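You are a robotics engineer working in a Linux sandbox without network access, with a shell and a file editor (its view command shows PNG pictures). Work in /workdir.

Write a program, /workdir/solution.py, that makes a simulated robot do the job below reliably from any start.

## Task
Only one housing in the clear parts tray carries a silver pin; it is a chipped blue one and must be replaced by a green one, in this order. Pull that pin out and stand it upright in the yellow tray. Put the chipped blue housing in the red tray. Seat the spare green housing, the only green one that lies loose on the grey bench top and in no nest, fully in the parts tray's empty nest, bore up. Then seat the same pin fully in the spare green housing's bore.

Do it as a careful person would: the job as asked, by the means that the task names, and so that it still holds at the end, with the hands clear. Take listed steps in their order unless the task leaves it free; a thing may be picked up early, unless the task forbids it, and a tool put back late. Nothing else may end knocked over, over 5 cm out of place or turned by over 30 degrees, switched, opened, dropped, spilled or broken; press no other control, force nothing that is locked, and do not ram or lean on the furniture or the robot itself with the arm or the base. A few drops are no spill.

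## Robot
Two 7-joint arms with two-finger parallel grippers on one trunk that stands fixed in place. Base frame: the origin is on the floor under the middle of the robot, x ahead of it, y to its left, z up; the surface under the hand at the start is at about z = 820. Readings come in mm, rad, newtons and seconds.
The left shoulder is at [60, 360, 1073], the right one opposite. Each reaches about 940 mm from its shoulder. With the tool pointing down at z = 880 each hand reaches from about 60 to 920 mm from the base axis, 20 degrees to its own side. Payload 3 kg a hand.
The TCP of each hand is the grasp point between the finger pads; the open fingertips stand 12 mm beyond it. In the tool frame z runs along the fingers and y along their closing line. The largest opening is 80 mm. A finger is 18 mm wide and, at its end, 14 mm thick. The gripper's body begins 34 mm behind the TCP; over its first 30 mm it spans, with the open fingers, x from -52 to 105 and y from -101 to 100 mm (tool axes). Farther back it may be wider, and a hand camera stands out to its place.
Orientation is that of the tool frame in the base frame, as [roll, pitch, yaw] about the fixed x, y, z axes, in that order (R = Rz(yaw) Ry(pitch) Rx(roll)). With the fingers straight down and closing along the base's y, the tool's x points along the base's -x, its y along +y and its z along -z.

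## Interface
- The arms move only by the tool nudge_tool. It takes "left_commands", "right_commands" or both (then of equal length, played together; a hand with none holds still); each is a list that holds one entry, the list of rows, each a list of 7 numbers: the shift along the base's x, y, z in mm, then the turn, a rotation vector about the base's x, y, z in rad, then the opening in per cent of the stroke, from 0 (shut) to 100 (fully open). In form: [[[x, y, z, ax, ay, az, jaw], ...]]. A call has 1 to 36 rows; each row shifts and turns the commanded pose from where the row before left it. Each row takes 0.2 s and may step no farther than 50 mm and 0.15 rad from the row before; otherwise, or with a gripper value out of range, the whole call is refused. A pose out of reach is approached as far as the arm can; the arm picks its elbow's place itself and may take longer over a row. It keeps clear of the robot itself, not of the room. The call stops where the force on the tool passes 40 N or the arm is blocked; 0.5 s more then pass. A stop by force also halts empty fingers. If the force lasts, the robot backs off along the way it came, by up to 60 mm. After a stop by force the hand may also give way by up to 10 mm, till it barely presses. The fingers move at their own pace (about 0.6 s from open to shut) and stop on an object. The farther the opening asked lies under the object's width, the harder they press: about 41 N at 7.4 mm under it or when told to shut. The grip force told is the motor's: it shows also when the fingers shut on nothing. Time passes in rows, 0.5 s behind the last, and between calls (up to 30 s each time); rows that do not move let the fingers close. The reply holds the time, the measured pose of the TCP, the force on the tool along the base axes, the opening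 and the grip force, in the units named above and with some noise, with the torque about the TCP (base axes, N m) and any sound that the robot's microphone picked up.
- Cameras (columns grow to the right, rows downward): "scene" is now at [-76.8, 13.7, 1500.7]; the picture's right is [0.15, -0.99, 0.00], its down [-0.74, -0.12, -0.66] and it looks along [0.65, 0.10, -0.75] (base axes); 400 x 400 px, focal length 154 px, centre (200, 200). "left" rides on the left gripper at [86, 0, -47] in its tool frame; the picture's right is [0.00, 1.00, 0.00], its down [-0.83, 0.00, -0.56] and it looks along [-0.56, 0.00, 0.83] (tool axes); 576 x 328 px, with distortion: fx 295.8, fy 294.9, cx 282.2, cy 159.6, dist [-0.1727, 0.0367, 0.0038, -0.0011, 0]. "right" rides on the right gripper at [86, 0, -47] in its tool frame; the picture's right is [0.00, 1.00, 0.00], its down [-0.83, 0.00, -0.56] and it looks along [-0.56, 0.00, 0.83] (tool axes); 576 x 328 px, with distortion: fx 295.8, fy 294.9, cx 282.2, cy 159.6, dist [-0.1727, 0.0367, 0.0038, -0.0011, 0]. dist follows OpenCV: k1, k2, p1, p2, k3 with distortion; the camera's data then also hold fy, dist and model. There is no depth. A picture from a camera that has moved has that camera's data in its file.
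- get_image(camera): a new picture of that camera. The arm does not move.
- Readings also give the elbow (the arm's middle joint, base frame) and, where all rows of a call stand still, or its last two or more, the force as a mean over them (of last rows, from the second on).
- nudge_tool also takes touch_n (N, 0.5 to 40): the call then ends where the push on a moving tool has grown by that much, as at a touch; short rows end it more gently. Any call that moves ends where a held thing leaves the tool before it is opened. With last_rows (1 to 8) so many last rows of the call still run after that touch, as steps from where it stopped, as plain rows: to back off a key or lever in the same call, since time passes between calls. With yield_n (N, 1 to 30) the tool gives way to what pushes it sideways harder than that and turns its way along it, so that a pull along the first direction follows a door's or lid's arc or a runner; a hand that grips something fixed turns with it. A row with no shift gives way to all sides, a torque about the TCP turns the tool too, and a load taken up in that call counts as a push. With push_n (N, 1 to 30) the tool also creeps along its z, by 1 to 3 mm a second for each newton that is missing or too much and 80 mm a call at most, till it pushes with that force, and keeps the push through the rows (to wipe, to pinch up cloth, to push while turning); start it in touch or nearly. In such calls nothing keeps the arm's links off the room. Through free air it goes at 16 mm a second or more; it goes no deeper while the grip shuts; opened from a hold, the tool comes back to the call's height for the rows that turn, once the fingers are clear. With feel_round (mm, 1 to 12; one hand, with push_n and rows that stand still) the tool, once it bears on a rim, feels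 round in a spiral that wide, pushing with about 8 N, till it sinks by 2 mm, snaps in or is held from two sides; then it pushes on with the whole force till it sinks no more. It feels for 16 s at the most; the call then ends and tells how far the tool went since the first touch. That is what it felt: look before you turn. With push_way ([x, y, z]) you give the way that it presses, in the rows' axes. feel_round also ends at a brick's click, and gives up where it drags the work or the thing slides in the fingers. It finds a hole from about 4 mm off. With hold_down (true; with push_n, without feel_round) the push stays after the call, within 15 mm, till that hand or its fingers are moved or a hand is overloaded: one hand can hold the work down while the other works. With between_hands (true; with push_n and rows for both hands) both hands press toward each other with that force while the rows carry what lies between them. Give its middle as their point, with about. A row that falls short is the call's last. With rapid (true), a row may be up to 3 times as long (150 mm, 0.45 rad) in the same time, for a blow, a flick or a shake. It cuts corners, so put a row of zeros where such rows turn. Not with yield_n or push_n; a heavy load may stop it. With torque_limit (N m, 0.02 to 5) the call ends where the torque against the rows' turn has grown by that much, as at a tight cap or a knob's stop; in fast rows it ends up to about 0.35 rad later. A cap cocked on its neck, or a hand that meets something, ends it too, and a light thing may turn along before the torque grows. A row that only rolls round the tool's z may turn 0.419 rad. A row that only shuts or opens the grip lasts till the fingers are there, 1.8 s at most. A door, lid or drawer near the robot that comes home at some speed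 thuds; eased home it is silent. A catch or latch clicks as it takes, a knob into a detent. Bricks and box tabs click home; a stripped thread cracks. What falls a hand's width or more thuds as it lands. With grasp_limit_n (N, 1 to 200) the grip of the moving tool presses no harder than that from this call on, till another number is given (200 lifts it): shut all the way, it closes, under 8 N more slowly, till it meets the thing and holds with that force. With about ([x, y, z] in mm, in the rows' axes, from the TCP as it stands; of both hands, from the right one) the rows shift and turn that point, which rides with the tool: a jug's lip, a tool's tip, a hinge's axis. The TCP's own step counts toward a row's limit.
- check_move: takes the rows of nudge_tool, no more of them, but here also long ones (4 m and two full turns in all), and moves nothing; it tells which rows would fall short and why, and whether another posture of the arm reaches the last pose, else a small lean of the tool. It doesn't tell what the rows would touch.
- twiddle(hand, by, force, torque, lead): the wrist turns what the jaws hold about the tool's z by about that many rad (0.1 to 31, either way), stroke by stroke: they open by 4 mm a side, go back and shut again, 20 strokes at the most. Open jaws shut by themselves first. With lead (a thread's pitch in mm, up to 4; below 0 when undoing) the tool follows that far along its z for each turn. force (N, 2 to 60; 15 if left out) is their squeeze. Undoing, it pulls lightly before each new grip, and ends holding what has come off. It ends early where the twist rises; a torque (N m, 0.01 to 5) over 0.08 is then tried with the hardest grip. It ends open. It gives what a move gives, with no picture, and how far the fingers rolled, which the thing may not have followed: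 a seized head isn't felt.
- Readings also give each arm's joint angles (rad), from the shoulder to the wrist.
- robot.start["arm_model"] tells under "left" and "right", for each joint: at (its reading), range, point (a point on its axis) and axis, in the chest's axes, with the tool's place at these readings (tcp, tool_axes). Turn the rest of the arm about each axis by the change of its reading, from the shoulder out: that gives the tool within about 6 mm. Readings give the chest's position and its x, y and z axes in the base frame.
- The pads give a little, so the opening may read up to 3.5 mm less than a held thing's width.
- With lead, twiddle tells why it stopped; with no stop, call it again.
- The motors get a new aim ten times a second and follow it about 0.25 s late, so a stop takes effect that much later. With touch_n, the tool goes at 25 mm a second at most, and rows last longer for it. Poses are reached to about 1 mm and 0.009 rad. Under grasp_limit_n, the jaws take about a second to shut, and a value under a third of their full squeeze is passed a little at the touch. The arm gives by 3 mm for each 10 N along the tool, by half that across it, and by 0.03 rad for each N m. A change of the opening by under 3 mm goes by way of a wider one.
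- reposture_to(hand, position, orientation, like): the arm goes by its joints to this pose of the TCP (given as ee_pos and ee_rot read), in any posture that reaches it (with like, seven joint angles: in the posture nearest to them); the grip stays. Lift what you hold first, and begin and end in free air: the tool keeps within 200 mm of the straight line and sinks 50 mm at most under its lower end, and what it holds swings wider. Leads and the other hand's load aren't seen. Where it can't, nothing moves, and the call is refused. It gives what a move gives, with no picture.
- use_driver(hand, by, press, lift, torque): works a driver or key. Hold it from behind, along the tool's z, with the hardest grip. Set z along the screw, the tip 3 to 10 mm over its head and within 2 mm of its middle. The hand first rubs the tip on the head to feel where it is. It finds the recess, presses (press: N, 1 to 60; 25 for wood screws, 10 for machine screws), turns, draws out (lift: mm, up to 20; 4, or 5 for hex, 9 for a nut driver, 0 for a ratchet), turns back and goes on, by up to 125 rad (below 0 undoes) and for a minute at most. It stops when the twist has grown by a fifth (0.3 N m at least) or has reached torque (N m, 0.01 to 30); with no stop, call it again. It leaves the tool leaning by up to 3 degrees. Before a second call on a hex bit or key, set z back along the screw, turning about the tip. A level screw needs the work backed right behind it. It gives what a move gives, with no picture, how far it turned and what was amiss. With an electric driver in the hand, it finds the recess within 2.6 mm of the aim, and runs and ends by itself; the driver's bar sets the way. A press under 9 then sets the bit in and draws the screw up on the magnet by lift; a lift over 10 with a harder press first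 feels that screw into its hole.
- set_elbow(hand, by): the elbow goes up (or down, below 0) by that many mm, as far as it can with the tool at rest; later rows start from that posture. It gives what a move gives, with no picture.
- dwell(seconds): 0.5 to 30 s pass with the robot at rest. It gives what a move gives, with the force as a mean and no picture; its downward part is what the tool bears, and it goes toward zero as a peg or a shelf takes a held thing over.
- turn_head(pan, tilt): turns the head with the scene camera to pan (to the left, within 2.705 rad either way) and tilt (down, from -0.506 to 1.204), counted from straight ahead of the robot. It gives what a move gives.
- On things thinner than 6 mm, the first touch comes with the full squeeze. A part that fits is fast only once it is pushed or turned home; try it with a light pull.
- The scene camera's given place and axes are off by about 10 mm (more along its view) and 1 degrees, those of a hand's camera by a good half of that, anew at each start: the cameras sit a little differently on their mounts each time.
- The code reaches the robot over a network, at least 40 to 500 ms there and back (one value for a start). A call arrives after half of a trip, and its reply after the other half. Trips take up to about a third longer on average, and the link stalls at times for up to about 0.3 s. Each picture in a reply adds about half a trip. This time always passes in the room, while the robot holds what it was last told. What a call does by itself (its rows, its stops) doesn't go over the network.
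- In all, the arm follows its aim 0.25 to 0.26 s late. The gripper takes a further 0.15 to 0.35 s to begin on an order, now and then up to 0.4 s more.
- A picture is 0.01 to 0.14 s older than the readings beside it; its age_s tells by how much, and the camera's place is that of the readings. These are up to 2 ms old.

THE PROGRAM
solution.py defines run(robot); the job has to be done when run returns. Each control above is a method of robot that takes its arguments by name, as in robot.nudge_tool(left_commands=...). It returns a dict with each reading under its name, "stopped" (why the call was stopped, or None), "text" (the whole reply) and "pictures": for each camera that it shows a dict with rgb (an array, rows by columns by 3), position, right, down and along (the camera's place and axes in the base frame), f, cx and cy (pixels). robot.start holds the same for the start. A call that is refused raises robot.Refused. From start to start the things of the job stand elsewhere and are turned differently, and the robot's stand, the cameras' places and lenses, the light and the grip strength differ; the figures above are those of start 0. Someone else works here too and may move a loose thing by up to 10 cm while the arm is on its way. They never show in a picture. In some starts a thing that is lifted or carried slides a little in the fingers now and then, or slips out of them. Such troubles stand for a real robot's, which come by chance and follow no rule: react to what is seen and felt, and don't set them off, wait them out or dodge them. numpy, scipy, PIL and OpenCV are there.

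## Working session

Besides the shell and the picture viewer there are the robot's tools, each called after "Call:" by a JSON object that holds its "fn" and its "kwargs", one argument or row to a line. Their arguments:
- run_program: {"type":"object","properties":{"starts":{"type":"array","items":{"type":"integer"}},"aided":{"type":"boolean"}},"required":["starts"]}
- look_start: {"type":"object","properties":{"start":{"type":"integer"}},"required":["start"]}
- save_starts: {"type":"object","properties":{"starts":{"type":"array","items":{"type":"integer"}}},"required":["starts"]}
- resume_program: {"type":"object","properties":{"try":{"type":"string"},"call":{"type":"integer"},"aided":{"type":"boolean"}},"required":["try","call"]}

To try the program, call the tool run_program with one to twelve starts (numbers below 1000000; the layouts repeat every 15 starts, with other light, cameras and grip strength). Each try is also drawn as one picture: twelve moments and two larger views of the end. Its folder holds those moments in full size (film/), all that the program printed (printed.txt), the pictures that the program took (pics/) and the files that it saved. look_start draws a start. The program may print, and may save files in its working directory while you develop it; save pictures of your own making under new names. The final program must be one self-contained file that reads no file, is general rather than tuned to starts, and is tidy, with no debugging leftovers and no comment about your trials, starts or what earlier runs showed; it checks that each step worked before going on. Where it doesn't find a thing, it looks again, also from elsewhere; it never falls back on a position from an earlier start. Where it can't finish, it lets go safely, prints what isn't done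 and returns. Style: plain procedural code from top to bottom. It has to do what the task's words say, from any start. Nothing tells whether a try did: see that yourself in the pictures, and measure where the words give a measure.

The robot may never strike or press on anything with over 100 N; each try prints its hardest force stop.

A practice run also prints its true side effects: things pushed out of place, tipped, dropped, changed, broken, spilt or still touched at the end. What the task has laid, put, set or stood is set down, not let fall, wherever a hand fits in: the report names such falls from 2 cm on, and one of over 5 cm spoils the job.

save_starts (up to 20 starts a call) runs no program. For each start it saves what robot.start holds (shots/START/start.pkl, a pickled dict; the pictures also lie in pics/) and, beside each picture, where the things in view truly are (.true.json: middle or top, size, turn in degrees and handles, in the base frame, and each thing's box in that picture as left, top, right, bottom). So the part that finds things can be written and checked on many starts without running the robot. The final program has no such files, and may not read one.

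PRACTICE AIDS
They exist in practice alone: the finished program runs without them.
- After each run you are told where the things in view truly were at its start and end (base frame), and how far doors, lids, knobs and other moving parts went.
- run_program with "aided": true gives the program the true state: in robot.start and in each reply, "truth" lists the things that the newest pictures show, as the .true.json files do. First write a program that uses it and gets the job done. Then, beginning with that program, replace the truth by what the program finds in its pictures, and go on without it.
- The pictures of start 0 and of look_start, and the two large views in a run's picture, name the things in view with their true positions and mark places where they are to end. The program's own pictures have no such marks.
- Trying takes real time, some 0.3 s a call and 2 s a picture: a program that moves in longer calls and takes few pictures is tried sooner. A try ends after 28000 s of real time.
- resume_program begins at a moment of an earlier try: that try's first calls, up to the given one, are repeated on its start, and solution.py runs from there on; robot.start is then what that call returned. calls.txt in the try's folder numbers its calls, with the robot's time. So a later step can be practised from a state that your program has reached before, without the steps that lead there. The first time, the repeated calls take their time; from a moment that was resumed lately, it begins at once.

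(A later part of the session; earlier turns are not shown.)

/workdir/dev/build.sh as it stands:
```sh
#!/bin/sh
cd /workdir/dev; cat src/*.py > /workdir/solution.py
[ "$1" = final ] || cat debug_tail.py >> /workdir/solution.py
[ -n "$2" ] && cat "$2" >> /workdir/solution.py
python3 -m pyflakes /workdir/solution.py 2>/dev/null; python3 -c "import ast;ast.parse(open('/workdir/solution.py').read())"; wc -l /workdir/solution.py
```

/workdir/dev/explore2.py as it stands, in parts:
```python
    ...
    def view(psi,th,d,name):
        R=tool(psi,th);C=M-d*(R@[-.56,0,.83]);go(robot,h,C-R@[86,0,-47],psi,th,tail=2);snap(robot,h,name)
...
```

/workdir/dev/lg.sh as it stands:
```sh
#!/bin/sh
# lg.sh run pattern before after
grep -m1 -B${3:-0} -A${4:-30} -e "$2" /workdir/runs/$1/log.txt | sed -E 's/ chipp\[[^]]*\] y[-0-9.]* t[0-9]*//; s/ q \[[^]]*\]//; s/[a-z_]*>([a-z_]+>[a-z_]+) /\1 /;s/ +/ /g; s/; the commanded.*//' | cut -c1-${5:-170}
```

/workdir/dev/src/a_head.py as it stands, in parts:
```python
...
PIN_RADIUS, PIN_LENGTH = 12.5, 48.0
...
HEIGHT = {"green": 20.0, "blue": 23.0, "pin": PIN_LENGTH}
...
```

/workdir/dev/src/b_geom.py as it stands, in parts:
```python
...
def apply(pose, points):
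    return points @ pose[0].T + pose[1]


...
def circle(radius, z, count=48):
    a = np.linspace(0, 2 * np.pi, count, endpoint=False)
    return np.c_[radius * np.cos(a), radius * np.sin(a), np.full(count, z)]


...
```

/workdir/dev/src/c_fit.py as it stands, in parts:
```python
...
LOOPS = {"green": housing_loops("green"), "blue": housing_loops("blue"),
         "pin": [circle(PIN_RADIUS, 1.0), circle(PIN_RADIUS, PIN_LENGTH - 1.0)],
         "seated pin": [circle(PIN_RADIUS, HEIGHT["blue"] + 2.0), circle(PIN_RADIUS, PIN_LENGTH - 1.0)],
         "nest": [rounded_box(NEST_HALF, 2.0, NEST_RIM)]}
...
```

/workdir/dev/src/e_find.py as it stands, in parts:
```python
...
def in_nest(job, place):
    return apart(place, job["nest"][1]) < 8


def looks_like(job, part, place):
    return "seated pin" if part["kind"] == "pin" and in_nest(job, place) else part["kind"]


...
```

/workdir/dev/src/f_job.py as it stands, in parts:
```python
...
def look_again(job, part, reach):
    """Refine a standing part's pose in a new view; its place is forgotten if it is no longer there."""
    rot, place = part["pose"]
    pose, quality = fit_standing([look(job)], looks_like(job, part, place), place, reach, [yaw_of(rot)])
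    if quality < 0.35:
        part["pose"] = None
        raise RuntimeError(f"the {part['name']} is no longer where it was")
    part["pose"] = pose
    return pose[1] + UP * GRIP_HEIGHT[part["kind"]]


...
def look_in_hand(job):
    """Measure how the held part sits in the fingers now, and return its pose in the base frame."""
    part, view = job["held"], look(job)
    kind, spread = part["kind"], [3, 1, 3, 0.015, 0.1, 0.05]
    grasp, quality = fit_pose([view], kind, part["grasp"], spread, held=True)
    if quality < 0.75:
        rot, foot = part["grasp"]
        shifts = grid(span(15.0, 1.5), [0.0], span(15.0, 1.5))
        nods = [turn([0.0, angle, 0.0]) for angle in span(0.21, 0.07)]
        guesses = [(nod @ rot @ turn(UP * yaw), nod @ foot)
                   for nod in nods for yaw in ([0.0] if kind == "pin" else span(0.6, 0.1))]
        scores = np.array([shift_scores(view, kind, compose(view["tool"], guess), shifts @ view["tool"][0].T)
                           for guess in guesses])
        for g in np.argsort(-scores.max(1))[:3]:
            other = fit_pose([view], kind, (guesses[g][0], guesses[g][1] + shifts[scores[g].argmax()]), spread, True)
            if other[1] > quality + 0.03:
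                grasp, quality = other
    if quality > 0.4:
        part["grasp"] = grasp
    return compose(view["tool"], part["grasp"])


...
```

View /tmp/a.png

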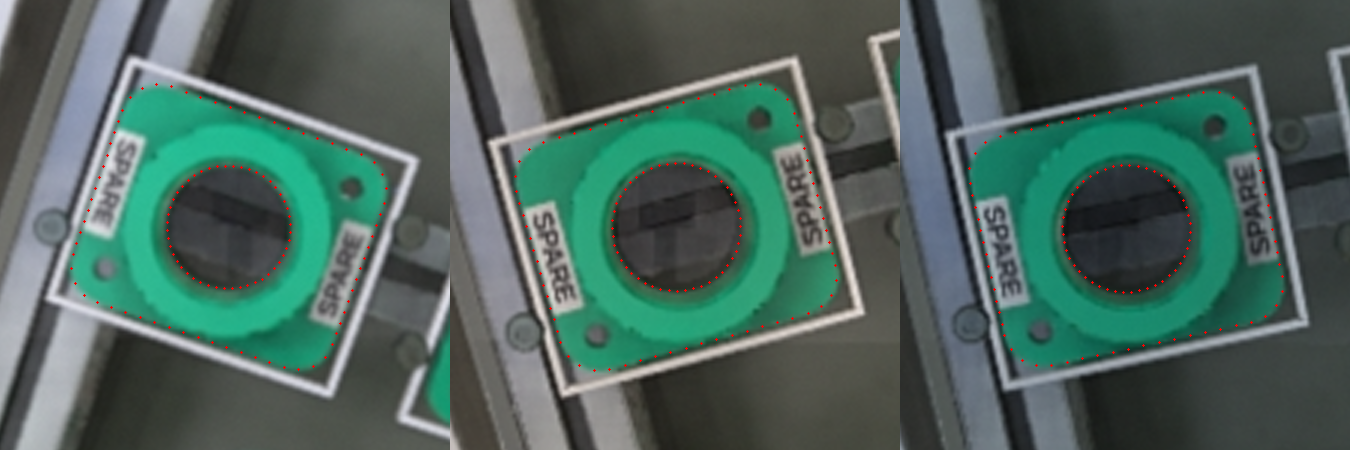

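```bash
cd /workdir/dev; cat > ed.py <<'E'
def rep(f,a,b):
    p='/workdir/dev/src/'+f;s=open(p).read();assert s.count(a)==1,(s.count(a),a);open(p,'w').write(s.replace(a,b))
def sub(f,a,b,new):
    p='/workdir/dev/src/'+f;s=open(p).read();i=s.index(a);j=s.index(b,i+1) if b else len(s);open(p,'w').write(s[:i]+new+s[j:])
E
python3 - <<'E'
from ed import *
rep('c_fit.py','"pin": [circle(PIN_RADIUS, 1.0), circle(PIN_RADIUS, PIN_LENGTH - 1.0)]','"pin": [circle(PIN_RADIUS, 1.0), circle(PIN_RADIUS, PIN_LENGTH - 0.4)]')
rep('c_fit.py','HEIGHT["blue"] + 2.0), circle(PIN_RADIUS, PIN_LENGTH - 1.0)]','HEIGHT["blue"] + 2.0), circle(PIN_RADIUS, PIN_LENGTH - 0.4)]')
rep('e_find.py','''    return "seated pin" if part["kind"] == "pin" and in_nest(job, place) else part["kind"]''','''    in_bore = in_nest(job, place) and place[2] < job["nest"][1][2] + HEIGHT["green"] - 3
    return "seated pin" if part["kind"] == "pin" and in_bore else part["kind"]''')
rep('f_job.py','''    kind, spread = part["kind"], [3, 1, 3, 0.015, 0.1, 0.05]
''','''    kind, spread = looks_like(job, part, apply(view["tool"], part["grasp"][1])), [3, 1, 3, 0.015, 0.05, 0.05]
''')
rep('f_job.py','    if quality < 0.75:\n','    if quality < 0.75 and kind != "seated pin":\n')
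rep('f_job.py','''    if quality < 0.35:
        raise RuntimeError("the nest''','''    if quality < 0.3:
        raise RuntimeError("the nest''')
E
./build.sh
```

```text
949 /workdir/solution.py
```

Call:
{"fn": "run_program", "kwargs": {
  "starts": [0,1,2,3,4,5,6,7,8,12,13,14],
  "aided": true
}}

```text
start 0: the program ran to its end; ended at 159 s after 104 calls; force stops 0; side effects: none; picture: runs/010_start0/film.png
truly, at the start (base frame, mm): short aluminium pin middle [871.0, 129.0, 911.0], turned -90.0 degrees; hold tray top [453.0, 167.0, 823.0], turned -88.0 degrees; chipped bearing housing middle [871.0, 129.0, 898.0], turned -90.0 degrees; reject tray middle [590.0, -135.0, 837.0], turned -90.0 degrees; spare bearing housing middle [277.0, 145.0, 830.0], turned -66.0 degrees; middle left green nest top [871.0, 129.0, 887.0], turned -90.0 degrees; bore top [277.0, 145.0, 820.0], turned -46.0 degrees; inspect button middle [555.0, 262.0, 880.0], slid to -0.0 (shut 0.0, open 4.0); recipe dial middle [555.0, 317.0, 880.0], turned to -45.0 degrees (shut -45.0, open 45.0); beacon switch middle [555.0, 372.0, 880.0], turned to 90.0 degrees (shut 0.0, open 90.0); bearing housing middle [772.0, -136.0, 898.0], turned -91.0 degrees; camera switch middle [555.0, 425.0, 880.0], turned to 90.0 degrees (shut 0.0, open 90.0); bearing housing middle [772.0, -218.0, 898.0], turned -90.0 degrees; aluminium pin middle [637.0, -249.0, 853.0], turned -90.0 degrees; aluminium pin middle [533.0, -249.0, 853.0], turned -90.0 degrees; bearing housing middle [772.0, -31.0, 897.0], turned -90.0 degrees
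truly, at the end (base frame, mm): short aluminium pin middle [398.0, 162.0, 837.0], turned -100.0 degrees; hold tray top [451.0, 168.0, 823.0], turned -88.0 degrees; chipped bearing housing middle [593.0, -136.0, 835.0], turned -124.0 degrees; reject tray middle [590.0, -135.0, 837.0], turned -90.0 degrees; spare bearing housing middle [872.0, 129.0, 897.0], turned 88.0 degrees; middle left green nest top [871.0, 129.0, 887.0], turned -90.0 degrees; bore top [872.0, 129.0, 887.0], turned 108.0 degrees; camera data plug middle [540.0, -483.0, 877.0], turned 90.0 degrees; laptop power plug middle [540.0, -397.0, 865.0], turned 90.0 degrees; laptop middle [719.0, -717.0, 973.0], turned -122.0 degrees; aluminium pin middle [585.0, -301.0, 853.0], turned -90.0 degrees; aluminium pin middle [533.0, -249.0, 853.0], turned -90.0 degrees; pin block middle [585.0, -275.0, 832.0], turned 0.0 degrees
truly, parts that move: inspect button slides from 0 (shut) to 4 (open) mm: -0 at the start, -0 to -0 on the way, -0 at the end; recipe dial turns from -45 (shut) to 45 (open) degrees: -45 at the start, -45 to -45 on the way, -45 at the end; beacon switch turns from 0 (shut) to 90 (open) degrees: 90 at the start, 90 to 90 on the way, 90 at the end; camera switch turns from 0 (shut) to 90 (open) degrees: 90 at the start, 90 to 90 on the way, 90 at the end
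155 seating the pin in the spare housing: the pin slipped out of the fingers
158 seating the pin in the spare housing: the pin was not found
158 seating the pin in the spare housing: the pin was not found
158 seating the pin in the spare housing: the pin was not found
158 seating the pin in the spare housing: the pin was not found
158 Not done: seating the pin in the spare housing

start 1: the program ran to its end; ended at 119 s after 75 calls; force stops 0; side effects: none; picture: runs/010_start1/film.png
truly, at the start (base frame, mm): short aluminium pin middle [871.0, 79.0, 911.0], turned -90.0 degrees; hold tray top [590.0, 95.0, 822.0], turned -90.0 degrees; chipped bearing housing middle [871.0, 79.0, 898.0], turned -90.0 degrees; reject tray middle [590.0, -185.0, 837.0], turned -90.0 degrees; spare bearing housing middle [350.0, 176.0, 830.0], turned -42.0 degrees; middle left green nest top [871.0, 79.0, 887.0], turned -90.0 degrees; bore top [350.0, 176.0, 820.0], turned -22.0 degrees; camera switch middle [555.0, 375.0, 880.0], turned to 90.0 degrees (shut 0.0, open 90.0); beacon switch middle [555.0, 322.0, 880.0], turned to 90.0 degrees (shut 0.0, open 90.0); recipe dial middle [555.0, 267.0, 880.0], turned to -45.0 degrees (shut -45.0, open 45.0); inspect button middle [555.0, 212.0, 880.0], slid to -0.0 (shut 0.0, open 4.0); pass tray middle [590.0, -45.0, 837.0], turned -90.0 degrees; aluminium pin middle [533.0, -299.0, 853.0], turned -90.0 degrees; aluminium pin middle [637.0, -299.0, 853.0], turned -90.0 degrees; bearing housing middle [772.0, -81.0, 897.0], turned -90.0 degrees; bearing housing middle [772.0, -186.0, 898.0], turned -91.0 degrees
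truly, at the end (base frame, mm): short aluminium pin middle [588.0, 94.0, 848.0], turned -121.0 degrees; hold tray top [590.0, 95.0, 822.0], turned -90.0 degrees; chipped bearing housing middle [591.0, -188.0, 835.0], turned -127.0 degrees; reject tray middle [590.0, -185.0, 837.0], turned -90.0 degrees; spare bearing housing middle [351.0, 174.0, 830.0], turned -48.0 degrees; middle left green nest top [871.0, 79.0, 887.0], turned -90.0 degrees; bore top [351.0, 174.0, 820.0], turned -28.0 degrees; camera data plug middle [540.0, -533.0, 877.0], turned 90.0 degrees; laptop power plug middle [540.0, -447.0, 865.0], turned 90.0 degrees; camera switch middle [555.0, 375.0, 880.0], turned to 90.0 degrees (shut 0.0, open 90.0); beacon switch middle [555.0, 322.0, 880.0], turned to 90.0 degrees (shut 0.0, open 90.0); aluminium pin middle [585.0, -351.0, 853.0], turned -90.0 degrees; aluminium pin middle [533.0, -299.0, 853.0], turned -90.0 degrees; recipe dial middle [555.0, 267.0, 880.0], turned to -45.0 degrees (shut -45.0, open 45.0); pin block middle [585.0, -325.0, 832.0], turned 0.0 degrees; laptop middle [719.0, -767.0, 973.0], turned -122.0 degrees
truly, parts that move: camera switch turns from 0 (shut) to 90 (open) degrees: 90 at the start, 90 to 90 on the way, 90 at the end; beacon switch turns from 0 (shut) to 90 (open) degrees: 90 at the start, 90 to 90 on the way, 90 at the end; recipe dial turns from -45 (shut) to 45 (open) degrees: -45 at the start, -45 to -45 on the way, -45 at the end; inspect button slides from 0 (shut) to 4 (open) mm: -0 at the start, -0 to -0 on the way, -0 at the end
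107 seating the spare housing in the nest: the spare housing slipped out of the fingers
117 seating the spare housing in the nest: the spare housing was not found
117 seating the spare housing in the nest: the spare housing was not found
117 seating the spare housing in the nest: the spare housing was not found
117 seating the spare housing in the nest: the spare housing was not found
117 Not done: seating the spare housing in the nest; seating the pin in the spare housing

start 2: the program ran to its end; ended at 197 s after 127 calls; force stops 0; side effects: none; picture: runs/010_start2/film.png
truly, at the start (base frame, mm): short aluminium pin middle [871.0, 129.0, 911.0], turned -90.0 degrees; hold tray top [590.0, 145.0, 822.0], turned -90.0 degrees; chipped bearing housing middle [871.0, 129.0, 898.0], turned -90.0 degrees; reject tray middle [590.0, -135.0, 837.0], turned -90.0 degrees; spare bearing housing middle [378.0, 95.0, 830.0], turned -67.0 degrees; middle left green nest top [871.0, 129.0, 887.0], turned -90.0 degrees; bore top [378.0, 95.0, 820.0], turned -47.0 degrees; recipe dial middle [555.0, 317.0, 880.0], turned to -45.0 degrees (shut -45.0, open 45.0); beacon switch middle [555.0, 372.0, 880.0], turned to 90.0 degrees (shut 0.0, open 90.0); inspect button middle [555.0, 262.0, 880.0], slid to -0.0 (shut 0.0, open 4.0); camera switch middle [555.0, 425.0, 880.0], turned to 90.0 degrees (shut 0.0, open 90.0); bearing housing middle [772.0, -218.0, 898.0], turned -90.0 degrees; bearing housing middle [772.0, -136.0, 898.0], turned -91.0 degrees; bearing housing middle [772.0, -298.0, 898.0], turned -90.0 degrees; aluminium pin middle [637.0, -249.0, 853.0], turned -90.0 degrees; aluminium pin middle [585.0, -301.0, 853.0], turned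 -90.0 degrees
truly, at the end (base frame, mm): short aluminium pin middle [871.0, 129.0, 911.0], turned -90.0 degrees; hold tray top [590.0, 145.0, 822.0], turned -90.0 degrees; chipped bearing housing middle [591.0, -135.0, 835.0], turned -126.0 degrees; reject tray middle [590.0, -135.0, 837.0], turned -90.0 degrees; spare bearing housing middle [871.0, 128.0, 897.0], turned -90.0 degrees; middle left green nest top [871.0, 129.0, 887.0], turned -90.0 degrees; bore top [871.0, 128.0, 887.0], turned -70.0 degrees; camera data plug middle [540.0, -483.0, 877.0], turned 90.0 degrees; camera switch middle [555.0, 425.0, 880.0], turned to 90.0 degrees (shut 0.0, open 90.0); laptop power plug middle [540.0, -397.0, 865.0], turned 90.0 degrees; beacon switch middle [555.0, 372.0, 880.0], turned to 90.0 degrees (shut 0.0, open 90.0); laptop middle [719.0, -717.0, 973.0], turned -122.0 degrees; aluminium pin middle [585.0, -301.0, 853.0], turned -90.0 degrees; aluminium pin middle [533.0, -249.0, 853.0], turned -90.0 degrees; pin block middle [585.0, -275.0, 832.0], turned 0.0 degrees
truly, parts that move: recipe dial turns from -45 (shut) to 45 (open) degrees: -45 at the start, -45 to -45 on the way, -45 at the end; beacon switch turns from 0 (shut) to 90 (open) degrees: 90 at the start, 90 to 90 on the way, 90 at the end; inspect button slides from 0 (shut) to 4 (open) mm: -0 at the start, -0 to -0 on the way, -0 at the end; camera switch turns from 0 (shut) to 90 (open) degrees: 90 at the start, 90 to 90 on the way, 90 at the end
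102 seating the spare housing in the nest: the spare housing is no longer where it was
197 The job is done.

start 3: the program ran to its end; ended at 229 s after 135 calls; force stops 0; side effects: none; picture: runs/010_start3/film.png
truly, at the start (base frame, mm): short aluminium pin middle [871.0, -71.0, 911.0], turned -90.0 degrees; hold tray top [400.0, 3.0, 822.0], turned -164.0 degrees; chipped bearing housing middle [871.0, -71.0, 898.0], turned -90.0 degrees; reject tray middle [590.0, -335.0, 837.0], turned -90.0 degrees; spare bearing housing middle [350.0, -228.0, 830.0], turned -118.0 degrees; middle left green nest top [871.0, -71.0, 887.0], turned -90.0 degrees; bore top [350.0, -228.0, 820.0], turned -98.0 degrees; aluminium pin middle [533.0, -449.0, 853.0], turned -90.0 degrees; aluminium pin middle [585.0, -501.0, 853.0], turned -90.0 degrees; aluminium pin middle [637.0, -449.0, 853.0], turned -90.0 degrees; pin block middle [585.0, -475.0, 832.0], turned 0.0 degrees; laptop power plug middle [540.0, -597.0, 865.0], turned 90.0 degrees; bearing housing middle [772.0, -418.0, 898.0], turned -90.0 degrees; bearing housing middle [772.0, -498.0, 898.0], turned -90.0 degrees; bearing housing middle [772.0, -336.0, 898.0], turned -91.0 degrees; camera data plug middle [540.0, -683.0, 877.0], turned 90.0 degrees
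truly, at the end (base frame, mm): short aluminium pin middle [871.0, -74.0, 911.0], turned -90.0 degrees; hold tray top [400.0, 3.0, 822.0], turned -164.0 degrees; chipped bearing housing middle [593.0, -335.0, 835.0], turned -159.0 degrees; reject tray middle [590.0, -335.0, 837.0], turned -90.0 degrees; spare bearing housing middle [870.0, -73.0, 897.0], turned 90.0 degrees; middle left green nest top [871.0, -71.0, 887.0], turned -90.0 degrees; bore top [870.0, -73.0, 887.0], turned 110.0 degrees; laptop power plug middle [540.0, -597.0, 865.0], turned 90.0 degrees; aluminium pin middle [533.0, -449.0, 853.0], turned -90.0 degrees; camera data plug middle [540.0, -683.0, 877.0], turned 90.0 degrees; aluminium pin middle [585.0, -501.0, 853.0], turned -90.0 degrees; pin block middle [585.0, -475.0, 832.0], turned 0.0 degrees; aluminium pin middle [637.0, -449.0, 853.0], turned -90.0 degrees; camera switch middle [555.0, 225.0, 880.0], turned to 90.0 degrees (shut 0.0, open 90.0); bearing housing middle [772.0, -498.0, 898.0], turned -90.0 degrees
truly, parts that move: camera switch turns from 0 (shut) to 90 (open) degrees: 90 at the start, 90 to 90 on the way, 90 at the end; recipe dial turns from -45 (shut) to 45 (open) degrees: -45 at the start, -45 to -45 on the way, -45 at the end; beacon switch turns from 0 (shut) to 90 (open) degrees: 90 at the start, 90 to 90 on the way, 90 at the end
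39 finding the housing with the pin: no blue housing with a pin in it was found
229 The job is done.

start 4: the program ran to its end; ended at 131 s after 106 calls; force stops 0; side effects: none; picture: runs/010_start4/film.png
truly, at the start (base frame, mm): short aluminium pin middle [871.0, 129.0, 911.0], turned -90.0 degrees; hold tray top [590.0, 145.0, 822.0], turned -90.0 degrees; chipped bearing housing middle [871.0, 129.0, 898.0], turned -90.0 degrees; reject tray middle [590.0, -135.0, 837.0], turned -90.0 degrees; spare bearing housing middle [302.0, -97.0, 830.0], turned -77.0 degrees; middle left green nest top [871.0, 129.0, 887.0], turned -90.0 degrees; bore top [302.0, -97.0, 820.0], turned -57.0 degrees; aluminium pin middle [585.0, -301.0, 853.0], turned -90.0 degrees; aluminium pin middle [533.0, -249.0, 853.0], turned -90.0 degrees; aluminium pin middle [637.0, -249.0, 853.0], turned -90.0 degrees; laptop power plug middle [540.0, -397.0, 865.0], turned 90.0 degrees; pin block middle [585.0, -275.0, 832.0], turned 0.0 degrees; bearing housing middle [772.0, -298.0, 898.0], turned -90.0 degrees; bearing housing middle [772.0, -218.0, 898.0], turned -90.0 degrees; inspect button middle [555.0, 262.0, 880.0], slid to -0.0 (shut 0.0, open 4.0); recipe dial middle [555.0, 317.0, 880.0], turned to -45.0 degrees (shut -45.0, open 45.0)
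truly, at the end (base frame, mm): short aluminium pin middle [517.0, 126.0, 836.0], turned 172.0 degrees; hold tray top [589.0, 140.0, 822.0], turned -89.0 degrees; chipped bearing housing middle [594.0, -138.0, 835.0], turned -124.0 degrees; reject tray middle [590.0, -135.0, 837.0], turned -90.0 degrees; spare bearing housing middle [871.0, 129.0, 897.0], turned -90.0 degrees; middle left green nest top [871.0, 129.0, 887.0], turned -90.0 degrees; bore top [871.0, 129.0, 887.0], turned -70.0 degrees; camera data plug middle [540.0, -483.0, 877.0], turned 90.0 degrees; camera switch middle [555.0, 425.0, 880.0], turned to 90.0 degrees (shut 0.0, open 90.0); laptop power plug middle [540.0, -397.0, 865.0], turned 90.0 degrees; beacon switch middle [555.0, 372.0, 880.0], turned to 90.0 degrees (shut 0.0, open 90.0); laptop middle [719.0, -717.0, 973.0], turned -122.0 degrees; inspect button middle [555.0, 262.0, 880.0], slid to -0.0 (shut 0.0, open 4.0); aluminium pin middle [585.0, -301.0, 853.0], turned -90.0 degrees; aluminium pin middle [533.0, -249.0, 853.0], turned -90.0 degrees; pin block middle [585.0, -275.0, 832.0], turned 0.0 degrees
truly, parts that move: inspect button slides from 0 (shut) to 4 (open) mm: -0 at the start, -0 to -0 on the way, -0 at the end; recipe dial turns from -45 (shut) to 45 (open) degrees: -45 at the start, -45 to -45 on the way, -45 at the end; beacon switch turns from 0 (shut) to 90 (open) degrees: 90 at the start, 90 to 90 on the way, 90 at the end; camera switch turns from 0 (shut) to 90 (open) degrees: 90 at the start, 90 to 90 on the way, 90 at the end
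126 seating the pin in the spare housing: the pin slipped out of the fingers
130 seating the pin in the spare housing: the pin was not found
130 seating the pin in the spare housing: the pin was not found
130 seating the pin in the spare housing: the pin was not found
130 seating the pin in the spare housing: the pin was not found
130 Not done: seating the pin in the spare housing

start 5: the program ran to its end; ended at 167 s after 119 calls; force stops 0; side effects: none; picture: runs/010_start5/film.png
truly, at the start (base frame, mm): short aluminium pin middle [871.0, 129.0, 911.0], turned -90.0 degrees; hold tray top [395.0, 208.0, 822.0], turned -44.0 degrees; chipped bearing housing middle [871.0, 129.0, 898.0], turned -90.0 degrees; reject tray middle [590.0, -135.0, 837.0], turned -90.0 degrees; spare bearing housing middle [438.0, -27.0, 830.0], turned 84.0 degrees; middle left green nest top [871.0, 129.0, 887.0], turned -90.0 degrees; bore top [438.0, -27.0, 820.0], turned 104.0 degrees; inspect button middle [555.0, 262.0, 880.0], slid to -0.0 (shut 0.0, open 4.0); recipe dial middle [555.0, 317.0, 880.0], turned to -45.0 degrees (shut -45.0, open 45.0); beacon switch middle [555.0, 372.0, 880.0], turned to 90.0 degrees (shut 0.0, open 90.0); camera switch middle [555.0, 425.0, 880.0], turned to 90.0 degrees (shut 0.0, open 90.0); hold tray middle [395.0, 208.0, 837.0], turned -44.0 degrees; bearing housing middle [772.0, 129.0, 897.0], turned -91.0 degrees; bearing housing middle [772.0, -218.0, 898.0], turned -90.0 degrees; aluminium pin middle [637.0, -249.0, 853.0], turned -90.0 degrees; bearing housing middle [772.0, -298.0, 898.0], turned -90.0 degrees
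truly, at the end (base frame, mm): short aluminium pin middle [871.0, 129.0, 911.0], turned -89.0 degrees; hold tray top [395.0, 208.0, 822.0], turned -44.0 degrees; chipped bearing housing middle [593.0, -135.0, 835.0], turned -125.0 degrees; reject tray middle [590.0, -135.0, 837.0], turned -90.0 degrees; spare bearing housing middle [871.0, 129.0, 897.0], turned 90.0 degrees; middle left green nest top [871.0, 129.0, 887.0], turned -90.0 degrees; bore top [871.0, 129.0, 887.0], turned 110.0 degrees; camera data plug middle [540.0, -483.0, 877.0], turned 90.0 degrees; camera switch middle [555.0, 425.0, 880.0], turned to 90.0 degrees (shut 0.0, open 90.0); laptop power plug middle [540.0, -397.0, 865.0], turned 90.0 degrees; beacon switch middle [555.0, 372.0, 880.0], turned to 90.0 degrees (shut 0.0, open 90.0); laptop middle [719.0, -717.0, 973.0], turned -122.0 degrees; aluminium pin middle [585.0, -301.0, 853.0], turned -90.0 degrees; aluminium pin middle [533.0, -249.0, 853.0], turned -90.0 degrees; pin block middle [585.0, -275.0, 832.0], turned 0.0 degrees; hold tray middle [395.0, 208.0, 837.0], turned -44.0 degrees
truly, parts that move: inspect button slides from 0 (shut) to 4 (open) mm: -0 at the start, -0 to -0 on the way, -0 at the end; recipe dial turns from -45 (shut) to 45 (open) degrees: -45 at the start, -45 to -45 on the way, -45 at the end; beacon switch turns from 0 (shut) to 90 (open) degrees: 90 at the start, 90 to 90 on the way, 90 at the end; camera switch turns from 0 (shut) to 90 (open) degrees: 90 at the start, 90 to 90 on the way, 90 at the end
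167 The job is done.

start 6: the program ran to its end; ended at 160 s after 119 calls; force stops 0; side effects: none; picture: runs/010_start6/film.png
truly, at the start (base frame, mm): short aluminium pin middle [871.0, 129.0, 911.0], turned -90.0 degrees; hold tray top [590.0, 145.0, 822.0], turned -90.0 degrees; chipped bearing housing middle [871.0, 129.0, 898.0], turned -90.0 degrees; reject tray middle [616.0, -139.0, 837.0], turned -88.0 degrees; spare bearing housing middle [374.0, 155.0, 830.0], turned -51.0 degrees; middle left green nest top [871.0, 129.0, 887.0], turned -90.0 degrees; bore top [374.0, 155.0, 820.0], turned -31.0 degrees; beacon switch middle [555.0, 372.0, 880.0], turned to 90.0 degrees (shut 0.0, open 90.0); camera switch middle [555.0, 425.0, 880.0], turned to 90.0 degrees (shut 0.0, open 90.0); recipe dial middle [555.0, 317.0, 880.0], turned to -45.0 degrees (shut -45.0, open 45.0); inspect button middle [555.0, 262.0, 880.0], slid to -0.0 (shut 0.0, open 4.0); bearing housing middle [772.0, -136.0, 898.0], turned -91.0 degrees; bearing housing middle [772.0, -31.0, 897.0], turned -90.0 degrees; bearing housing middle [772.0, -218.0, 898.0], turned -90.0 degrees; aluminium pin middle [637.0, -249.0, 853.0], turned -90.0 degrees; bearing housing middle [772.0, 48.0, 897.0], turned -90.0 degrees
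truly, at the end (base frame, mm): short aluminium pin middle [871.0, 128.0, 911.0], turned -90.0 degrees; hold tray top [590.0, 145.0, 822.0], turned -90.0 degrees; chipped bearing housing middle [622.0, -138.0, 835.0], turned -124.0 degrees; reject tray middle [616.0, -139.0, 837.0], turned -88.0 degrees; spare bearing housing middle [871.0, 129.0, 897.0], turned 90.0 degrees; middle left green nest top [871.0, 129.0, 887.0], turned -90.0 degrees; bore top [871.0, 129.0, 887.0], turned 110.0 degrees; camera data plug middle [540.0, -483.0, 877.0], turned 90.0 degrees; laptop power plug middle [540.0, -397.0, 865.0], turned 90.0 degrees; beacon switch middle [555.0, 372.0, 880.0], turned to 90.0 degrees (shut 0.0, open 90.0); laptop middle [719.0, -717.0, 973.0], turned -122.0 degrees; aluminium pin middle [585.0, -301.0, 853.0], turned -90.0 degrees; aluminium pin middle [533.0, -249.0, 853.0], turned -90.0 degrees; pin block middle [585.0, -275.0, 832.0], turned 0.0 degrees
truly, parts that move: beacon switch turns from 0 (shut) to 90 (open) degrees: 90 at the start, 90 to 90 on the way, 90 at the end; camera switch turns from 0 (shut) to 90 (open) degrees: 90 at the start, 90 to 90 on the way, 90 at the end; recipe dial turns from -45 (shut) to 45 (open) degrees: -45 at the start, -45 to -45 on the way, -45 at the end; inspect button slides from 0 (shut) to 4 (open) mm: -0 at the start, -0 to -0 on the way, -0 at the end
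160 The job is done.

start 7: the program ran to its end; ended at 156 s after 113 calls; force stops 0; side effects: none; picture: runs/010_start7/film.png
truly, at the start (base frame, mm): short aluminium pin middle [871.0, 129.0, 911.0], turned -90.0 degrees; hold tray top [590.0, 145.0, 822.0], turned -90.0 degrees; chipped bearing housing middle [871.0, 129.0, 898.0], turned -90.0 degrees; reject tray middle [590.0, -135.0, 837.0], turned -90.0 degrees; spare bearing housing middle [342.0, -19.0, 830.0], turned -51.0 degrees; middle left green nest top [871.0, 129.0, 887.0], turned -90.0 degrees; bore top [342.0, -19.0, 820.0], turned -31.0 degrees; beacon switch middle [555.0, 372.0, 880.0], turned to 90.0 degrees (shut 0.0, open 90.0); recipe dial middle [555.0, 317.0, 880.0], turned to -45.0 degrees (shut -45.0, open 45.0); camera switch middle [555.0, 425.0, 880.0], turned to 90.0 degrees (shut 0.0, open 90.0); inspect button middle [555.0, 262.0, 880.0], slid to -0.0 (shut 0.0, open 4.0); aluminium pin middle [533.0, -249.0, 853.0], turned -90.0 degrees; hold tray middle [590.0, 145.0, 837.0], turned -90.0 degrees; aluminium pin middle [585.0, -301.0, 853.0], turned -90.0 degrees; aluminium pin middle [637.0, -249.0, 853.0], turned -90.0 degrees; bearing housing middle [772.0, 129.0, 897.0], turned -91.0 degrees
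truly, at the end (base frame, mm): short aluminium pin middle [399.0, -12.0, 833.0], turned -91.0 degrees; hold tray top [590.0, 145.0, 822.0], turned -90.0 degrees; chipped bearing housing middle [870.0, 129.0, 898.0], turned -90.0 degrees; reject tray middle [590.0, -135.0, 837.0], turned -90.0 degrees; spare bearing housing middle [339.0, -19.0, 830.0], turned -52.0 degrees; middle left green nest top [871.0, 129.0, 887.0], turned -90.0 degrees; bore top [339.0, -19.0, 820.0], turned -32.0 degrees; camera data plug middle [540.0, -483.0, 877.0], turned 90.0 degrees; laptop power plug middle [540.0, -397.0, 865.0], turned 90.0 degrees; laptop middle [719.0, -717.0, 973.0], turned -122.0 degrees; aluminium pin middle [585.0, -301.0, 853.0], turned -90.0 degrees; aluminium pin middle [533.0, -249.0, 853.0], turned -90.0 degrees; pin block middle [585.0, -275.0, 832.0], turned 0.0 degrees
truly, parts that move: beacon switch turns from 0 (shut) to 90 (open) degrees: 90 at the start, 90 to 90 on the way, 90 at the end; recipe dial turns from -45 (shut) to 45 (open) degrees: -45 at the start, -45 to -45 on the way, -45 at the end; camera switch turns from 0 (shut) to 90 (open) degrees: 90 at the start, 90 to 90 on the way, 90 at the end; inspect button slides from 0 (shut) to 4 (open) mm: -0 at the start, -0 to -0 on the way, -0 at the end
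57 standing the pin in the yellow tray: the pin does not go all the way down
78 standing the pin in the yellow tray: the pin does not go all the way down
100 standing the pin in the yellow tray: the pin does not go all the way down
121 standing the pin in the yellow tray: the pin does not go all the way down
141 standing the pin in the yellow tray: the pin does not go all the way down
156 Not done: standing the pin in the yellow tray; putting the chipped housing in the red tray; seating the spare housing in the nest; seating the pin in the spare housing

start 8: the program ran to its end; ended at 193 s after 124 calls; force stops 0; side effects: none; picture: runs/010_start8/film.png
truly, at the start (base frame, mm): short aluminium pin middle [871.0, 179.0, 911.0], turned -90.0 degrees; hold tray top [590.0, 195.0, 822.0], turned -90.0 degrees; chipped bearing housing middle [871.0, 179.0, 898.0], turned -90.0 degrees; reject tray middle [590.0, -85.0, 837.0], turned -90.0 degrees; spare bearing housing middle [422.0, -103.0, 830.0], turned 7.0 degrees; middle left green nest top [871.0, 179.0, 887.0], turned -90.0 degrees; bore top [422.0, -103.0, 820.0], turned 27.0 degrees; inspect button middle [555.0, 312.0, 880.0], slid to -0.0 (shut 0.0, open 4.0); recipe dial middle [555.0, 367.0, 880.0], turned to -45.0 degrees (shut -45.0, open 45.0); beacon switch middle [555.0, 422.0, 880.0], turned to 90.0 degrees (shut 0.0, open 90.0); laptop power plug middle [540.0, -347.0, 865.0], turned 90.0 degrees; aluminium pin middle [585.0, -251.0, 853.0], turned -90.0 degrees; hold tray middle [590.0, 195.0, 837.0], turned -90.0 degrees; aluminium pin middle [533.0, -199.0, 853.0], turned -90.0 degrees; aluminium pin middle [637.0, -199.0, 853.0], turned -90.0 degrees;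 bearing housing middle [772.0, -248.0, 898.0], turned -90.0 degrees
truly, at the end (base frame, mm): short aluminium pin middle [874.0, 179.0, 911.0], turned -90.0 degrees; hold tray top [590.0, 195.0, 822.0], turned -90.0 degrees; chipped bearing housing middle [589.0, -89.0, 835.0], turned -128.0 degrees; reject tray middle [590.0, -85.0, 837.0], turned -90.0 degrees; spare bearing housing middle [873.0, 179.0, 897.0], turned -90.0 degrees; middle left green nest top [871.0, 179.0, 887.0], turned -90.0 degrees; bore top [873.0, 179.0, 887.0], turned -70.0 degrees; camera data plug middle [540.0, -433.0, 877.0], turned 90.0 degrees; laptop power plug middle [540.0, -347.0, 865.0], turned 90.0 degrees; laptop middle [719.0, -667.0, 973.0], turned -122.0 degrees; aluminium pin middle [585.0, -251.0, 853.0], turned -90.0 degrees
truly, parts that move: inspect button slides from 0 (shut) to 4 (open) mm: -0 at the start, -0 to -0 on the way, -0 at the end; recipe dial turns from -45 (shut) to 45 (open) degrees: -45 at the start, -45 to -45 on the way, -45 at the end; beacon switch turns from 0 (shut) to 90 (open) degrees: 90 at the start, 90 to 90 on the way, 90 at the end; camera switch turns from 0 (shut) to 90 (open) degrees: 90 at the start, 90 to 90 on the way, 90 at the end
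193 The job is done.

start 12: the program ran to its end; ended at 165 s after 116 calls; force stops 0; side effects: none; picture: runs/010_start12/film.png
truly, at the start (base frame, mm): short aluminium pin middle [871.0, 179.0, 911.0], turned -90.0 degrees; hold tray top [590.0, 195.0, 822.0], turned -90.0 degrees; chipped bearing housing middle [871.0, 179.0, 898.0], turned -90.0 degrees; reject tray middle [590.0, -85.0, 837.0], turned -90.0 degrees; spare bearing housing middle [369.0, 63.0, 830.0], turned 113.0 degrees; middle left green nest top [871.0, 179.0, 887.0], turned -90.0 degrees; bore top [369.0, 63.0, 820.0], turned 133.0 degrees; inspect button middle [555.0, 312.0, 880.0], slid to -0.0 (shut 0.0, open 4.0); recipe dial middle [555.0, 367.0, 880.0], turned to -45.0 degrees (shut -45.0, open 45.0); bearing housing middle [772.0, -168.0, 898.0], turned -90.0 degrees; bearing housing middle [772.0, -86.0, 898.0], turned -91.0 degrees; beacon switch middle [555.0, 422.0, 880.0], turned to 90.0 degrees (shut 0.0, open 90.0); aluminium pin middle [637.0, -199.0, 853.0], turned -90.0 degrees; aluminium pin middle [533.0, -199.0, 853.0], turned -90.0 degrees; bearing housing middle [772.0, -248.0, 898.0], turned -90.0 degrees; aluminium pin middle [585.0, -251.0, 853.0], turned -90.0 degrees
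truly, at the end (base frame, mm): short aluminium pin middle [870.0, 178.0, 911.0], turned -90.0 degrees; hold tray top [590.0, 195.0, 822.0], turned -90.0 degrees; chipped bearing housing middle [593.0, -88.0, 835.0], turned -127.0 degrees; reject tray middle [590.0, -85.0, 837.0], turned -90.0 degrees; spare bearing housing middle [870.0, 178.0, 897.0], turned 90.0 degrees; middle left green nest top [871.0, 179.0, 887.0], turned -90.0 degrees; bore top [870.0, 178.0, 887.0], turned 110.0 degrees; camera switch middle [555.0, 475.0, 880.0], turned to 90.0 degrees (shut 0.0, open 90.0); camera data plug middle [540.0, -433.0, 877.0], turned 90.0 degrees; beacon switch middle [555.0, 422.0, 880.0], turned to 90.0 degrees (shut 0.0, open 90.0); recipe dial middle [555.0, 367.0, 880.0], turned to -45.0 degrees (shut -45.0, open 45.0); laptop power plug middle [540.0, -347.0, 865.0], turned 90.0 degrees; laptop middle [719.0, -667.0, 973.0], turned -122.0 degrees; aluminium pin middle [585.0, -251.0, 853.0], turned -90.0 degrees
truly, parts that move: inspect button slides from 0 (shut) to 4 (open) mm: -0 at the start, -0 to -0 on the way, -0 at the end; recipe dial turns from -45 (shut) to 45 (open) degrees: -45 at the start, -45 to -45 on the way, -45 at the end; beacon switch turns from 0 (shut) to 90 (open) degrees: 90 at the start, 90 to 90 on the way, 90 at the end; camera switch turns from 0 (shut) to 90 (open) degrees: 90 at the start, 90 to 90 on the way, 90 at the end
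165 The job is done.

start 13: the program ran to its end; ended at 191 s after 136 calls; force stops 0; side effects: none; picture: runs/010_start13/film.png
truly, at the start (base frame, mm): short aluminium pin middle [871.0, 129.0, 911.0], turned -90.0 degrees; hold tray top [590.0, 145.0, 822.0], turned -90.0 degrees; chipped bearing housing middle [871.0, 129.0, 898.0], turned -90.0 degrees; reject tray middle [590.0, -135.0, 837.0], turned -90.0 degrees; spare bearing housing middle [294.0, 43.0, 830.0], turned 138.0 degrees; middle left green nest top [871.0, 129.0, 887.0], turned -90.0 degrees; bore top [294.0, 43.0, 820.0], turned 158.0 degrees; bearing housing middle [772.0, -218.0, 898.0], turned -90.0 degrees; recipe dial middle [555.0, 317.0, 880.0], turned to -45.0 degrees (shut -45.0, open 45.0); beacon switch middle [555.0, 372.0, 880.0], turned to 90.0 degrees (shut 0.0, open 90.0); bearing housing middle [772.0, -136.0, 898.0], turned -91.0 degrees; inspect button middle [555.0, 262.0, 880.0], slid to -0.0 (shut 0.0, open 4.0); camera switch middle [555.0, 425.0, 880.0], turned to 90.0 degrees (shut 0.0, open 90.0); aluminium pin middle [637.0, -249.0, 853.0], turned -90.0 degrees; bearing housing middle [772.0, -298.0, 898.0], turned -90.0 degrees; bearing housing middle [772.0, -31.0, 897.0], turned -90.0 degrees
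truly, at the end (base frame, mm): short aluminium pin middle [869.0, 129.0, 911.0], turned -90.0 degrees; hold tray top [590.0, 145.0, 822.0], turned -90.0 degrees; chipped bearing housing middle [593.0, -139.0, 835.0], turned -124.0 degrees; reject tray middle [590.0, -135.0, 837.0], turned -90.0 degrees; spare bearing housing middle [870.0, 129.0, 897.0], turned 90.0 degrees; middle left green nest top [871.0, 129.0, 887.0], turned -90.0 degrees; bore top [870.0, 129.0, 887.0], turned 110.0 degrees; camera data plug middle [540.0, -483.0, 877.0], turned 90.0 degrees; laptop power plug middle [540.0, -397.0, 865.0], turned 90.0 degrees; beacon switch middle [555.0, 372.0, 880.0], turned to 90.0 degrees (shut 0.0, open 90.0); laptop middle [719.0, -717.0, 973.0], turned -122.0 degrees; inspect button middle [555.0, 262.0, 880.0], slid to -0.0 (shut 0.0, open 4.0); aluminium pin middle [585.0, -301.0, 853.0], turned -90.0 degrees; aluminium pin middle [533.0, -249.0, 853.0], turned -90.0 degrees; pin block middle [585.0, -275.0, 832.0], turned 0.0 degrees
truly, parts that move: recipe dial turns from -45 (shut) to 45 (open) degrees: -45 at the start, -45 to -45 on the way, -45 at the end; beacon switch turns from 0 (shut) to 90 (open) degrees: 90 at the start, 90 to 90 on the way, 90 at the end; inspect button slides from 0 (shut) to 4 (open) mm: -0 at the start, -0 to -0 on the way, -0 at the end; camera switch turns from 0 (shut) to 90 (open) degrees: 90 at the start, 90 to 90 on the way, 90 at the end
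43 finding the housing with the pin: no blue housing with a pin in it was found
191 The job is done.

start 14: the program ran to its end; ended at 187 s after 117 calls; force stops 0; side effects: none; picture: runs/010_start14/film.png
truly, at the start (base frame, mm): short aluminium pin middle [871.0, 79.0, 911.0], turned -90.0 degrees; hold tray top [590.0, 95.0, 822.0], turned -90.0 degrees; chipped bearing housing middle [871.0, 79.0, 898.0], turned -90.0 degrees; reject tray middle [590.0, -185.0, 837.0], turned -90.0 degrees; spare bearing housing middle [316.0, 27.0, 830.0], turned -139.0 degrees; middle left green nest top [871.0, 79.0, 887.0], turned -90.0 degrees; bore top [316.0, 27.0, 820.0], turned -119.0 degrees; recipe dial middle [555.0, 267.0, 880.0], turned to -45.0 degrees (shut -45.0, open 45.0); inspect button middle [555.0, 212.0, 880.0], slid to -0.0 (shut 0.0, open 4.0); beacon switch middle [555.0, 322.0, 880.0], turned to 90.0 degrees (shut 0.0, open 90.0); camera switch middle [555.0, 375.0, 880.0], turned to 90.0 degrees (shut 0.0, open 90.0); hold tray middle [590.0, 95.0, 837.0], turned -90.0 degrees; bearing housing middle [772.0, 79.0, 897.0], turned -91.0 degrees; aluminium pin middle [533.0, -299.0, 853.0], turned -90.0 degrees; bearing housing middle [772.0, -2.0, 897.0], turned -90.0 degrees; bearing housing middle [906.0, 324.0, 891.0], turned -85.0 degrees
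truly, at the end (base frame, mm): short aluminium pin middle [873.0, 81.0, 911.0], turned -88.0 degrees; hold tray top [590.0, 95.0, 822.0], turned -90.0 degrees; chipped bearing housing middle [592.0, -184.0, 835.0], turned -121.0 degrees; reject tray middle [590.0, -185.0, 837.0], turned -90.0 degrees; spare bearing housing middle [873.0, 81.0, 897.0], turned -90.0 degrees; middle left green nest top [871.0, 79.0, 887.0], turned -90.0 degrees; bore top [873.0, 81.0, 887.0], turned -70.0 degrees; camera data plug middle [540.0, -533.0, 877.0], turned 90.0 degrees; laptop power plug middle [540.0, -447.0, 865.0], turned 90.0 degrees; aluminium pin middle [585.0, -351.0, 853.0], turned -90.0 degrees; aluminium pin middle [533.0, -299.0, 853.0], turned -90.0 degrees; recipe dial middle [555.0, 267.0, 880.0], turned to -45.0 degrees (shut -45.0, open 45.0); pin block middle [585.0, -325.0, 832.0], turned 0.0 degrees; laptop middle [719.0, -767.0, 973.0], turned -122.0 degrees; inspect button middle [555.0, 212.0, 880.0], slid to -0.0 (shut 0.0, open 4.0); aluminium pin middle [637.0, -299.0, 853.0], turned -90.0 degrees
truly, parts that move: recipe dial turns from -45 (shut) to 45 (open) degrees: -45 at the start, -45 to -45 on the way, -45 at the end; inspect button slides from 0 (shut) to 4 (open) mm: -0 at the start, -0 to -0 on the way, -0 at the end; beacon switch turns from 0 (shut) to 90 (open) degrees: 90 at the start, 90 to 90 on the way, 90 at the end; camera switch turns from 0 (shut) to 90 (open) degrees: 90 at the start, 90 to 90 on the way, 90 at the end
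92 seating the spare housing in the nest: the spare housing is no longer where it was
187 The job is done.
```

```bash
cd /workdir/dev; ./lg.sh 010_start7 "does not go all" 26 0 170; echo; grep -e "fit\|cal \|cand\|PRINT" ../runs/010_start3/log.txt | sed '/PRINT/q' | grep -v "fit green" | cut -c1-200;  grep -e "fit\|cal \|cand\|PRINT" ../runs/010_start13/log.txt | sed '/PRINT/q' | grep -v "fit green"| cut -c1-200
```

```text
#24 PIC 8 lower>look_in_hand short[588, 142, 867] y-125.0 t0 spare[342, -19, 830] y-51.0 t0
 fit pin x1 [586.8 143.8 835.6] yaw -21.8 tilt 1.1 q 0.89 [-23.4 0.1 37. ]
#25 43.7 lower>press_down l 7 [588. 140.4 866.1] miss [-0.5 -0.8 -0.8] h-50.3 l29.5 F [-0.2, 0.0, -0.6] w 24.1 
#26 PIC 9 lower>look_in_hand short[587, 142, 849] y-125.0 t0 spare[342, -19, 830] y-51.0 t0
 fit pin x1 [586.7 143. 817.5] yaw -21.7 tilt 1.4 q 0.81 [-23.2 0. 37.1]
#27 45.3 lower>move l 2 [588.1 140.9 875.7] miss [ 0.1 0.5 -0.4] h-50.4 l29.5 F [0.8, -0.5, 0.5] w 24.1 
#28 46.3 lower>move l 1 [591.3 140.5 888.4] miss [ 1.3 -0.1 -0.1] h-50.2 l28.0 F [0.3, -0.3, 0.0] w 24.1 
#29 PIC 10 lower>look_in_hand short[590, 142, 871] y-125.0 t1 spare[342, -19, 830] y-51.0 t0
 fit pin x1 [588.7 143.8 840.5] yaw -22.1 tilt 0.7 q 0.96 [-23.1 0.1 36.7]
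#30 49.3 lower>press_down l 9 [591.5 141.8 866.6] miss [0.2 1.3 0.7] h-50.3 l28.1 F [0.5, -0.8, -0.7] w 24.1 
#31 PIC 11 lower>look_in_hand short[590, 143, 849] y-125.0 t1 spare[342, -19, 830] y-51.0 t0
 fit pin x1 [589.2 144.7 819.8] yaw -22.3 tilt 0.6 q 0.74 [-22. -0. 35.9]
 fit pin x1 [589.2 144.7 819.8] yaw -22.3 tilt 0.6 q 0.74 
 fit pin x1 [589.4 144.3 826.6] yaw -22.6 tilt 3.6 q 0.69 
 fit pin x1 [590. 143.7 817.4] yaw -21.5 tilt 2.3 q 0.62 
#32 51.3 lower>move l 2 [590. 140.5 876.5] miss [-1.5 -1.3 -0.1] h-50.3 l28.1 F [0.4, 0.2, -0.6] w 24.1 
#33 52.2 lower>move l 1 [590.7 142.5 886.9] miss [0.8 1.2 0.1] h-50.2 l28.1 F [0.0, 0.5, -0.8] w 24.1 
#34 PIC 12 lower>look_in_hand short[590, 144, 869] y-125.0 t1 spare[342, -19, 830] y-51.0 t0
 fit pin x1 [588.2 145.5 838.6] yaw -22.4 tilt 0.7 q 0.93 [-23.1 0.1 36.7]
#35 55.0 lower>press_down l 8 [590.9 141.9 867.2] miss [ 0.2 -0.6 0.3] h-50.2 l28.1 F [0.7, -0.1, -0.4] w 24.1 
#36 PIC 13 lower>look_in_hand short[590, 143, 850] y-125.0 t1 spare[342, -19, 830] y-51.0 t0
 fit pin x1 [588.7 144.8 819.9] yaw -22.5 tilt 0.6 q 0.73 [-22.3 0. 36.1]
 fit pin x1 [588.7 144.8 819.9] yaw -22.5 tilt 0.6 q 0.73 
 fit pin x1 [589. 144.3 827.3] yaw -22.9 tilt 3.8 q 0.73 
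 fit pin x1 [579.6 155.4 840.9] yaw -21.2 tilt 13.9 q 0.48 
#37 56.9 lower>move l 2 [590.6 142.6 876.9] miss [-0.3 0.7 -0.3] h-50.4 l28.4 F [0.2, -0.5, -0.5] w 24.1 
PRINT standing the pin in the yellow tray: the pin does not go all the way down

        blue_candidates [] [([ 998., -324.,  897.]), ([ 791., -327.,  897.]), ([ 791., -486.,  897.]), ([ 998., -492.,  897.]), ([ 893., -324.,  897.]), ([ 794., -411.,  897.]), ([ 899., -486.,  897.]
        cal z 887.0 q 0.83 [ 0.  -0.6 -5.6] [5.2 1.7 5.3]
        fit seated pin x1 [ 973.  -334.2  887. ] yaw -7.5 tilt 0.0 q 0.67 
        cal z 885.6 q 0.94 [-0.5 -0.7 -5.5] [4.7 5.9 4.1]
        fit seated pin x3 [ 972.7 -336.1  885.6] yaw -0.0 tilt 0.0 q 0.52 
        fit nest x2 [ 972.1 -336.5  885.6] yaw 89.8 tilt 0.0 q 1.00 
        cal z 887.0 q 1.00 [ 0.3 -0.5 -5.6] [ 7.2 -0.1  6. ]
        fit seated pin x1 [ 773.  -334.2  887. ] yaw -0.0 tilt 0.0 q 0.60 
        cal z 885.5 q 0.93 [-0.7 -1.2 -5.3] [-0.3  7.   3.3]
        fit seated pin x3 [ 772.5 -336.6  885.5] yaw -0.4 tilt 0.0 q 0.54 
        fit nest x2 [ 771.3 -336.4  885.5] yaw 89.9 tilt 0.0 q 0.94 
        cal z 887.0 q 1.00 [-0.1 -0.6 -5.6] [5.4 2.5 4.9]
        fit seated pin x1 [ 772.6 -496.1  887. ] yaw -0.1 tilt 0.0 q 0.75 
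        cal z 887.0 q 0.85 [-0.  -0.4 -5.7] [8.1 2.1 5.1]
        fit seated pin x3 [ 773.4 -497.6  887. ] yaw -3.3 tilt 0.0 q 0.58 
        fit nest x2 [ 772.4 -498.   887. ] yaw 89.8 tilt 0.0 q 0.95 
PRINT finding the housing with the pin: no blue housing with a pin in it was found
        blue_candidates [] [([860., 153., 897.]), ([ 965., -108.,  897.]), ([ 770., -108.,  897.]), ([ 767., -267.,  897.]), ([ 965., -267.,  897.]), ([ 866., -108.,  897.]), ([ 869., -267.,  897.]), 
        cal z 887.0 q 0.73 [ 1.5 -4.2  3.9] [ -1.8   4.1 -12. ]
        fit seated pin x1 [872.1 130.5 887. ] yaw -9.8 tilt 0.0 q 0.97 
        cal z 890.8 q 0.83 [-1.5 -5.2  4.5] [-14.8  27.8 -21.4]
        fit seated pin x3 [870.3 129.5 890.8] yaw -43.4 tilt 0.0 q 0.58 
        fit nest x2 [870.4 127.5 890.8] yaw 91.2 tilt 0.0 q 0.46 
        cal z 887.0 q 0.80 [-1.3 -2.   3.6] [ 1.1 -0.3 -2.3]
        fit seated pin x1 [ 971.1 -133.1  887. ] yaw -11.2 tilt 0.0 q 0.96 
        cal z 886.8 q 0.94 [-0.2 -2.3  3.8] [-3.1 -7.9  2.3]
        fit seated pin x3 [ 973.  -135.   886.8] yaw -10.2 tilt 0.0 q 0.59 
        fit nest x2 [ 972.1 -135.3  886.8] yaw 89.6 tilt 0.0 q 1.00 
        cal z 887.0 q 0.98 [-0.7 -2.1  3.7] [-1.1 -4.2  0.5]
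        fit seated pin x1 [ 771.1 -133.   887. ] yaw 0.1 tilt 0.0 q 0.84 
        cal z 886.2 q 0.95 [-1.  -2.4  3.8] [-4.5 -2.3 -0.2]
        fit seated pin x3 [ 772.9 -134.9  886.2] yaw 4.0 tilt 0.0 q 0.42 
        fit nest x2 [ 772.  -135.8  886.2] yaw 89.8 tilt 0.0 q 0.90 
PRINT finding the housing with the pin: no blue housing with a pin in it was found
```

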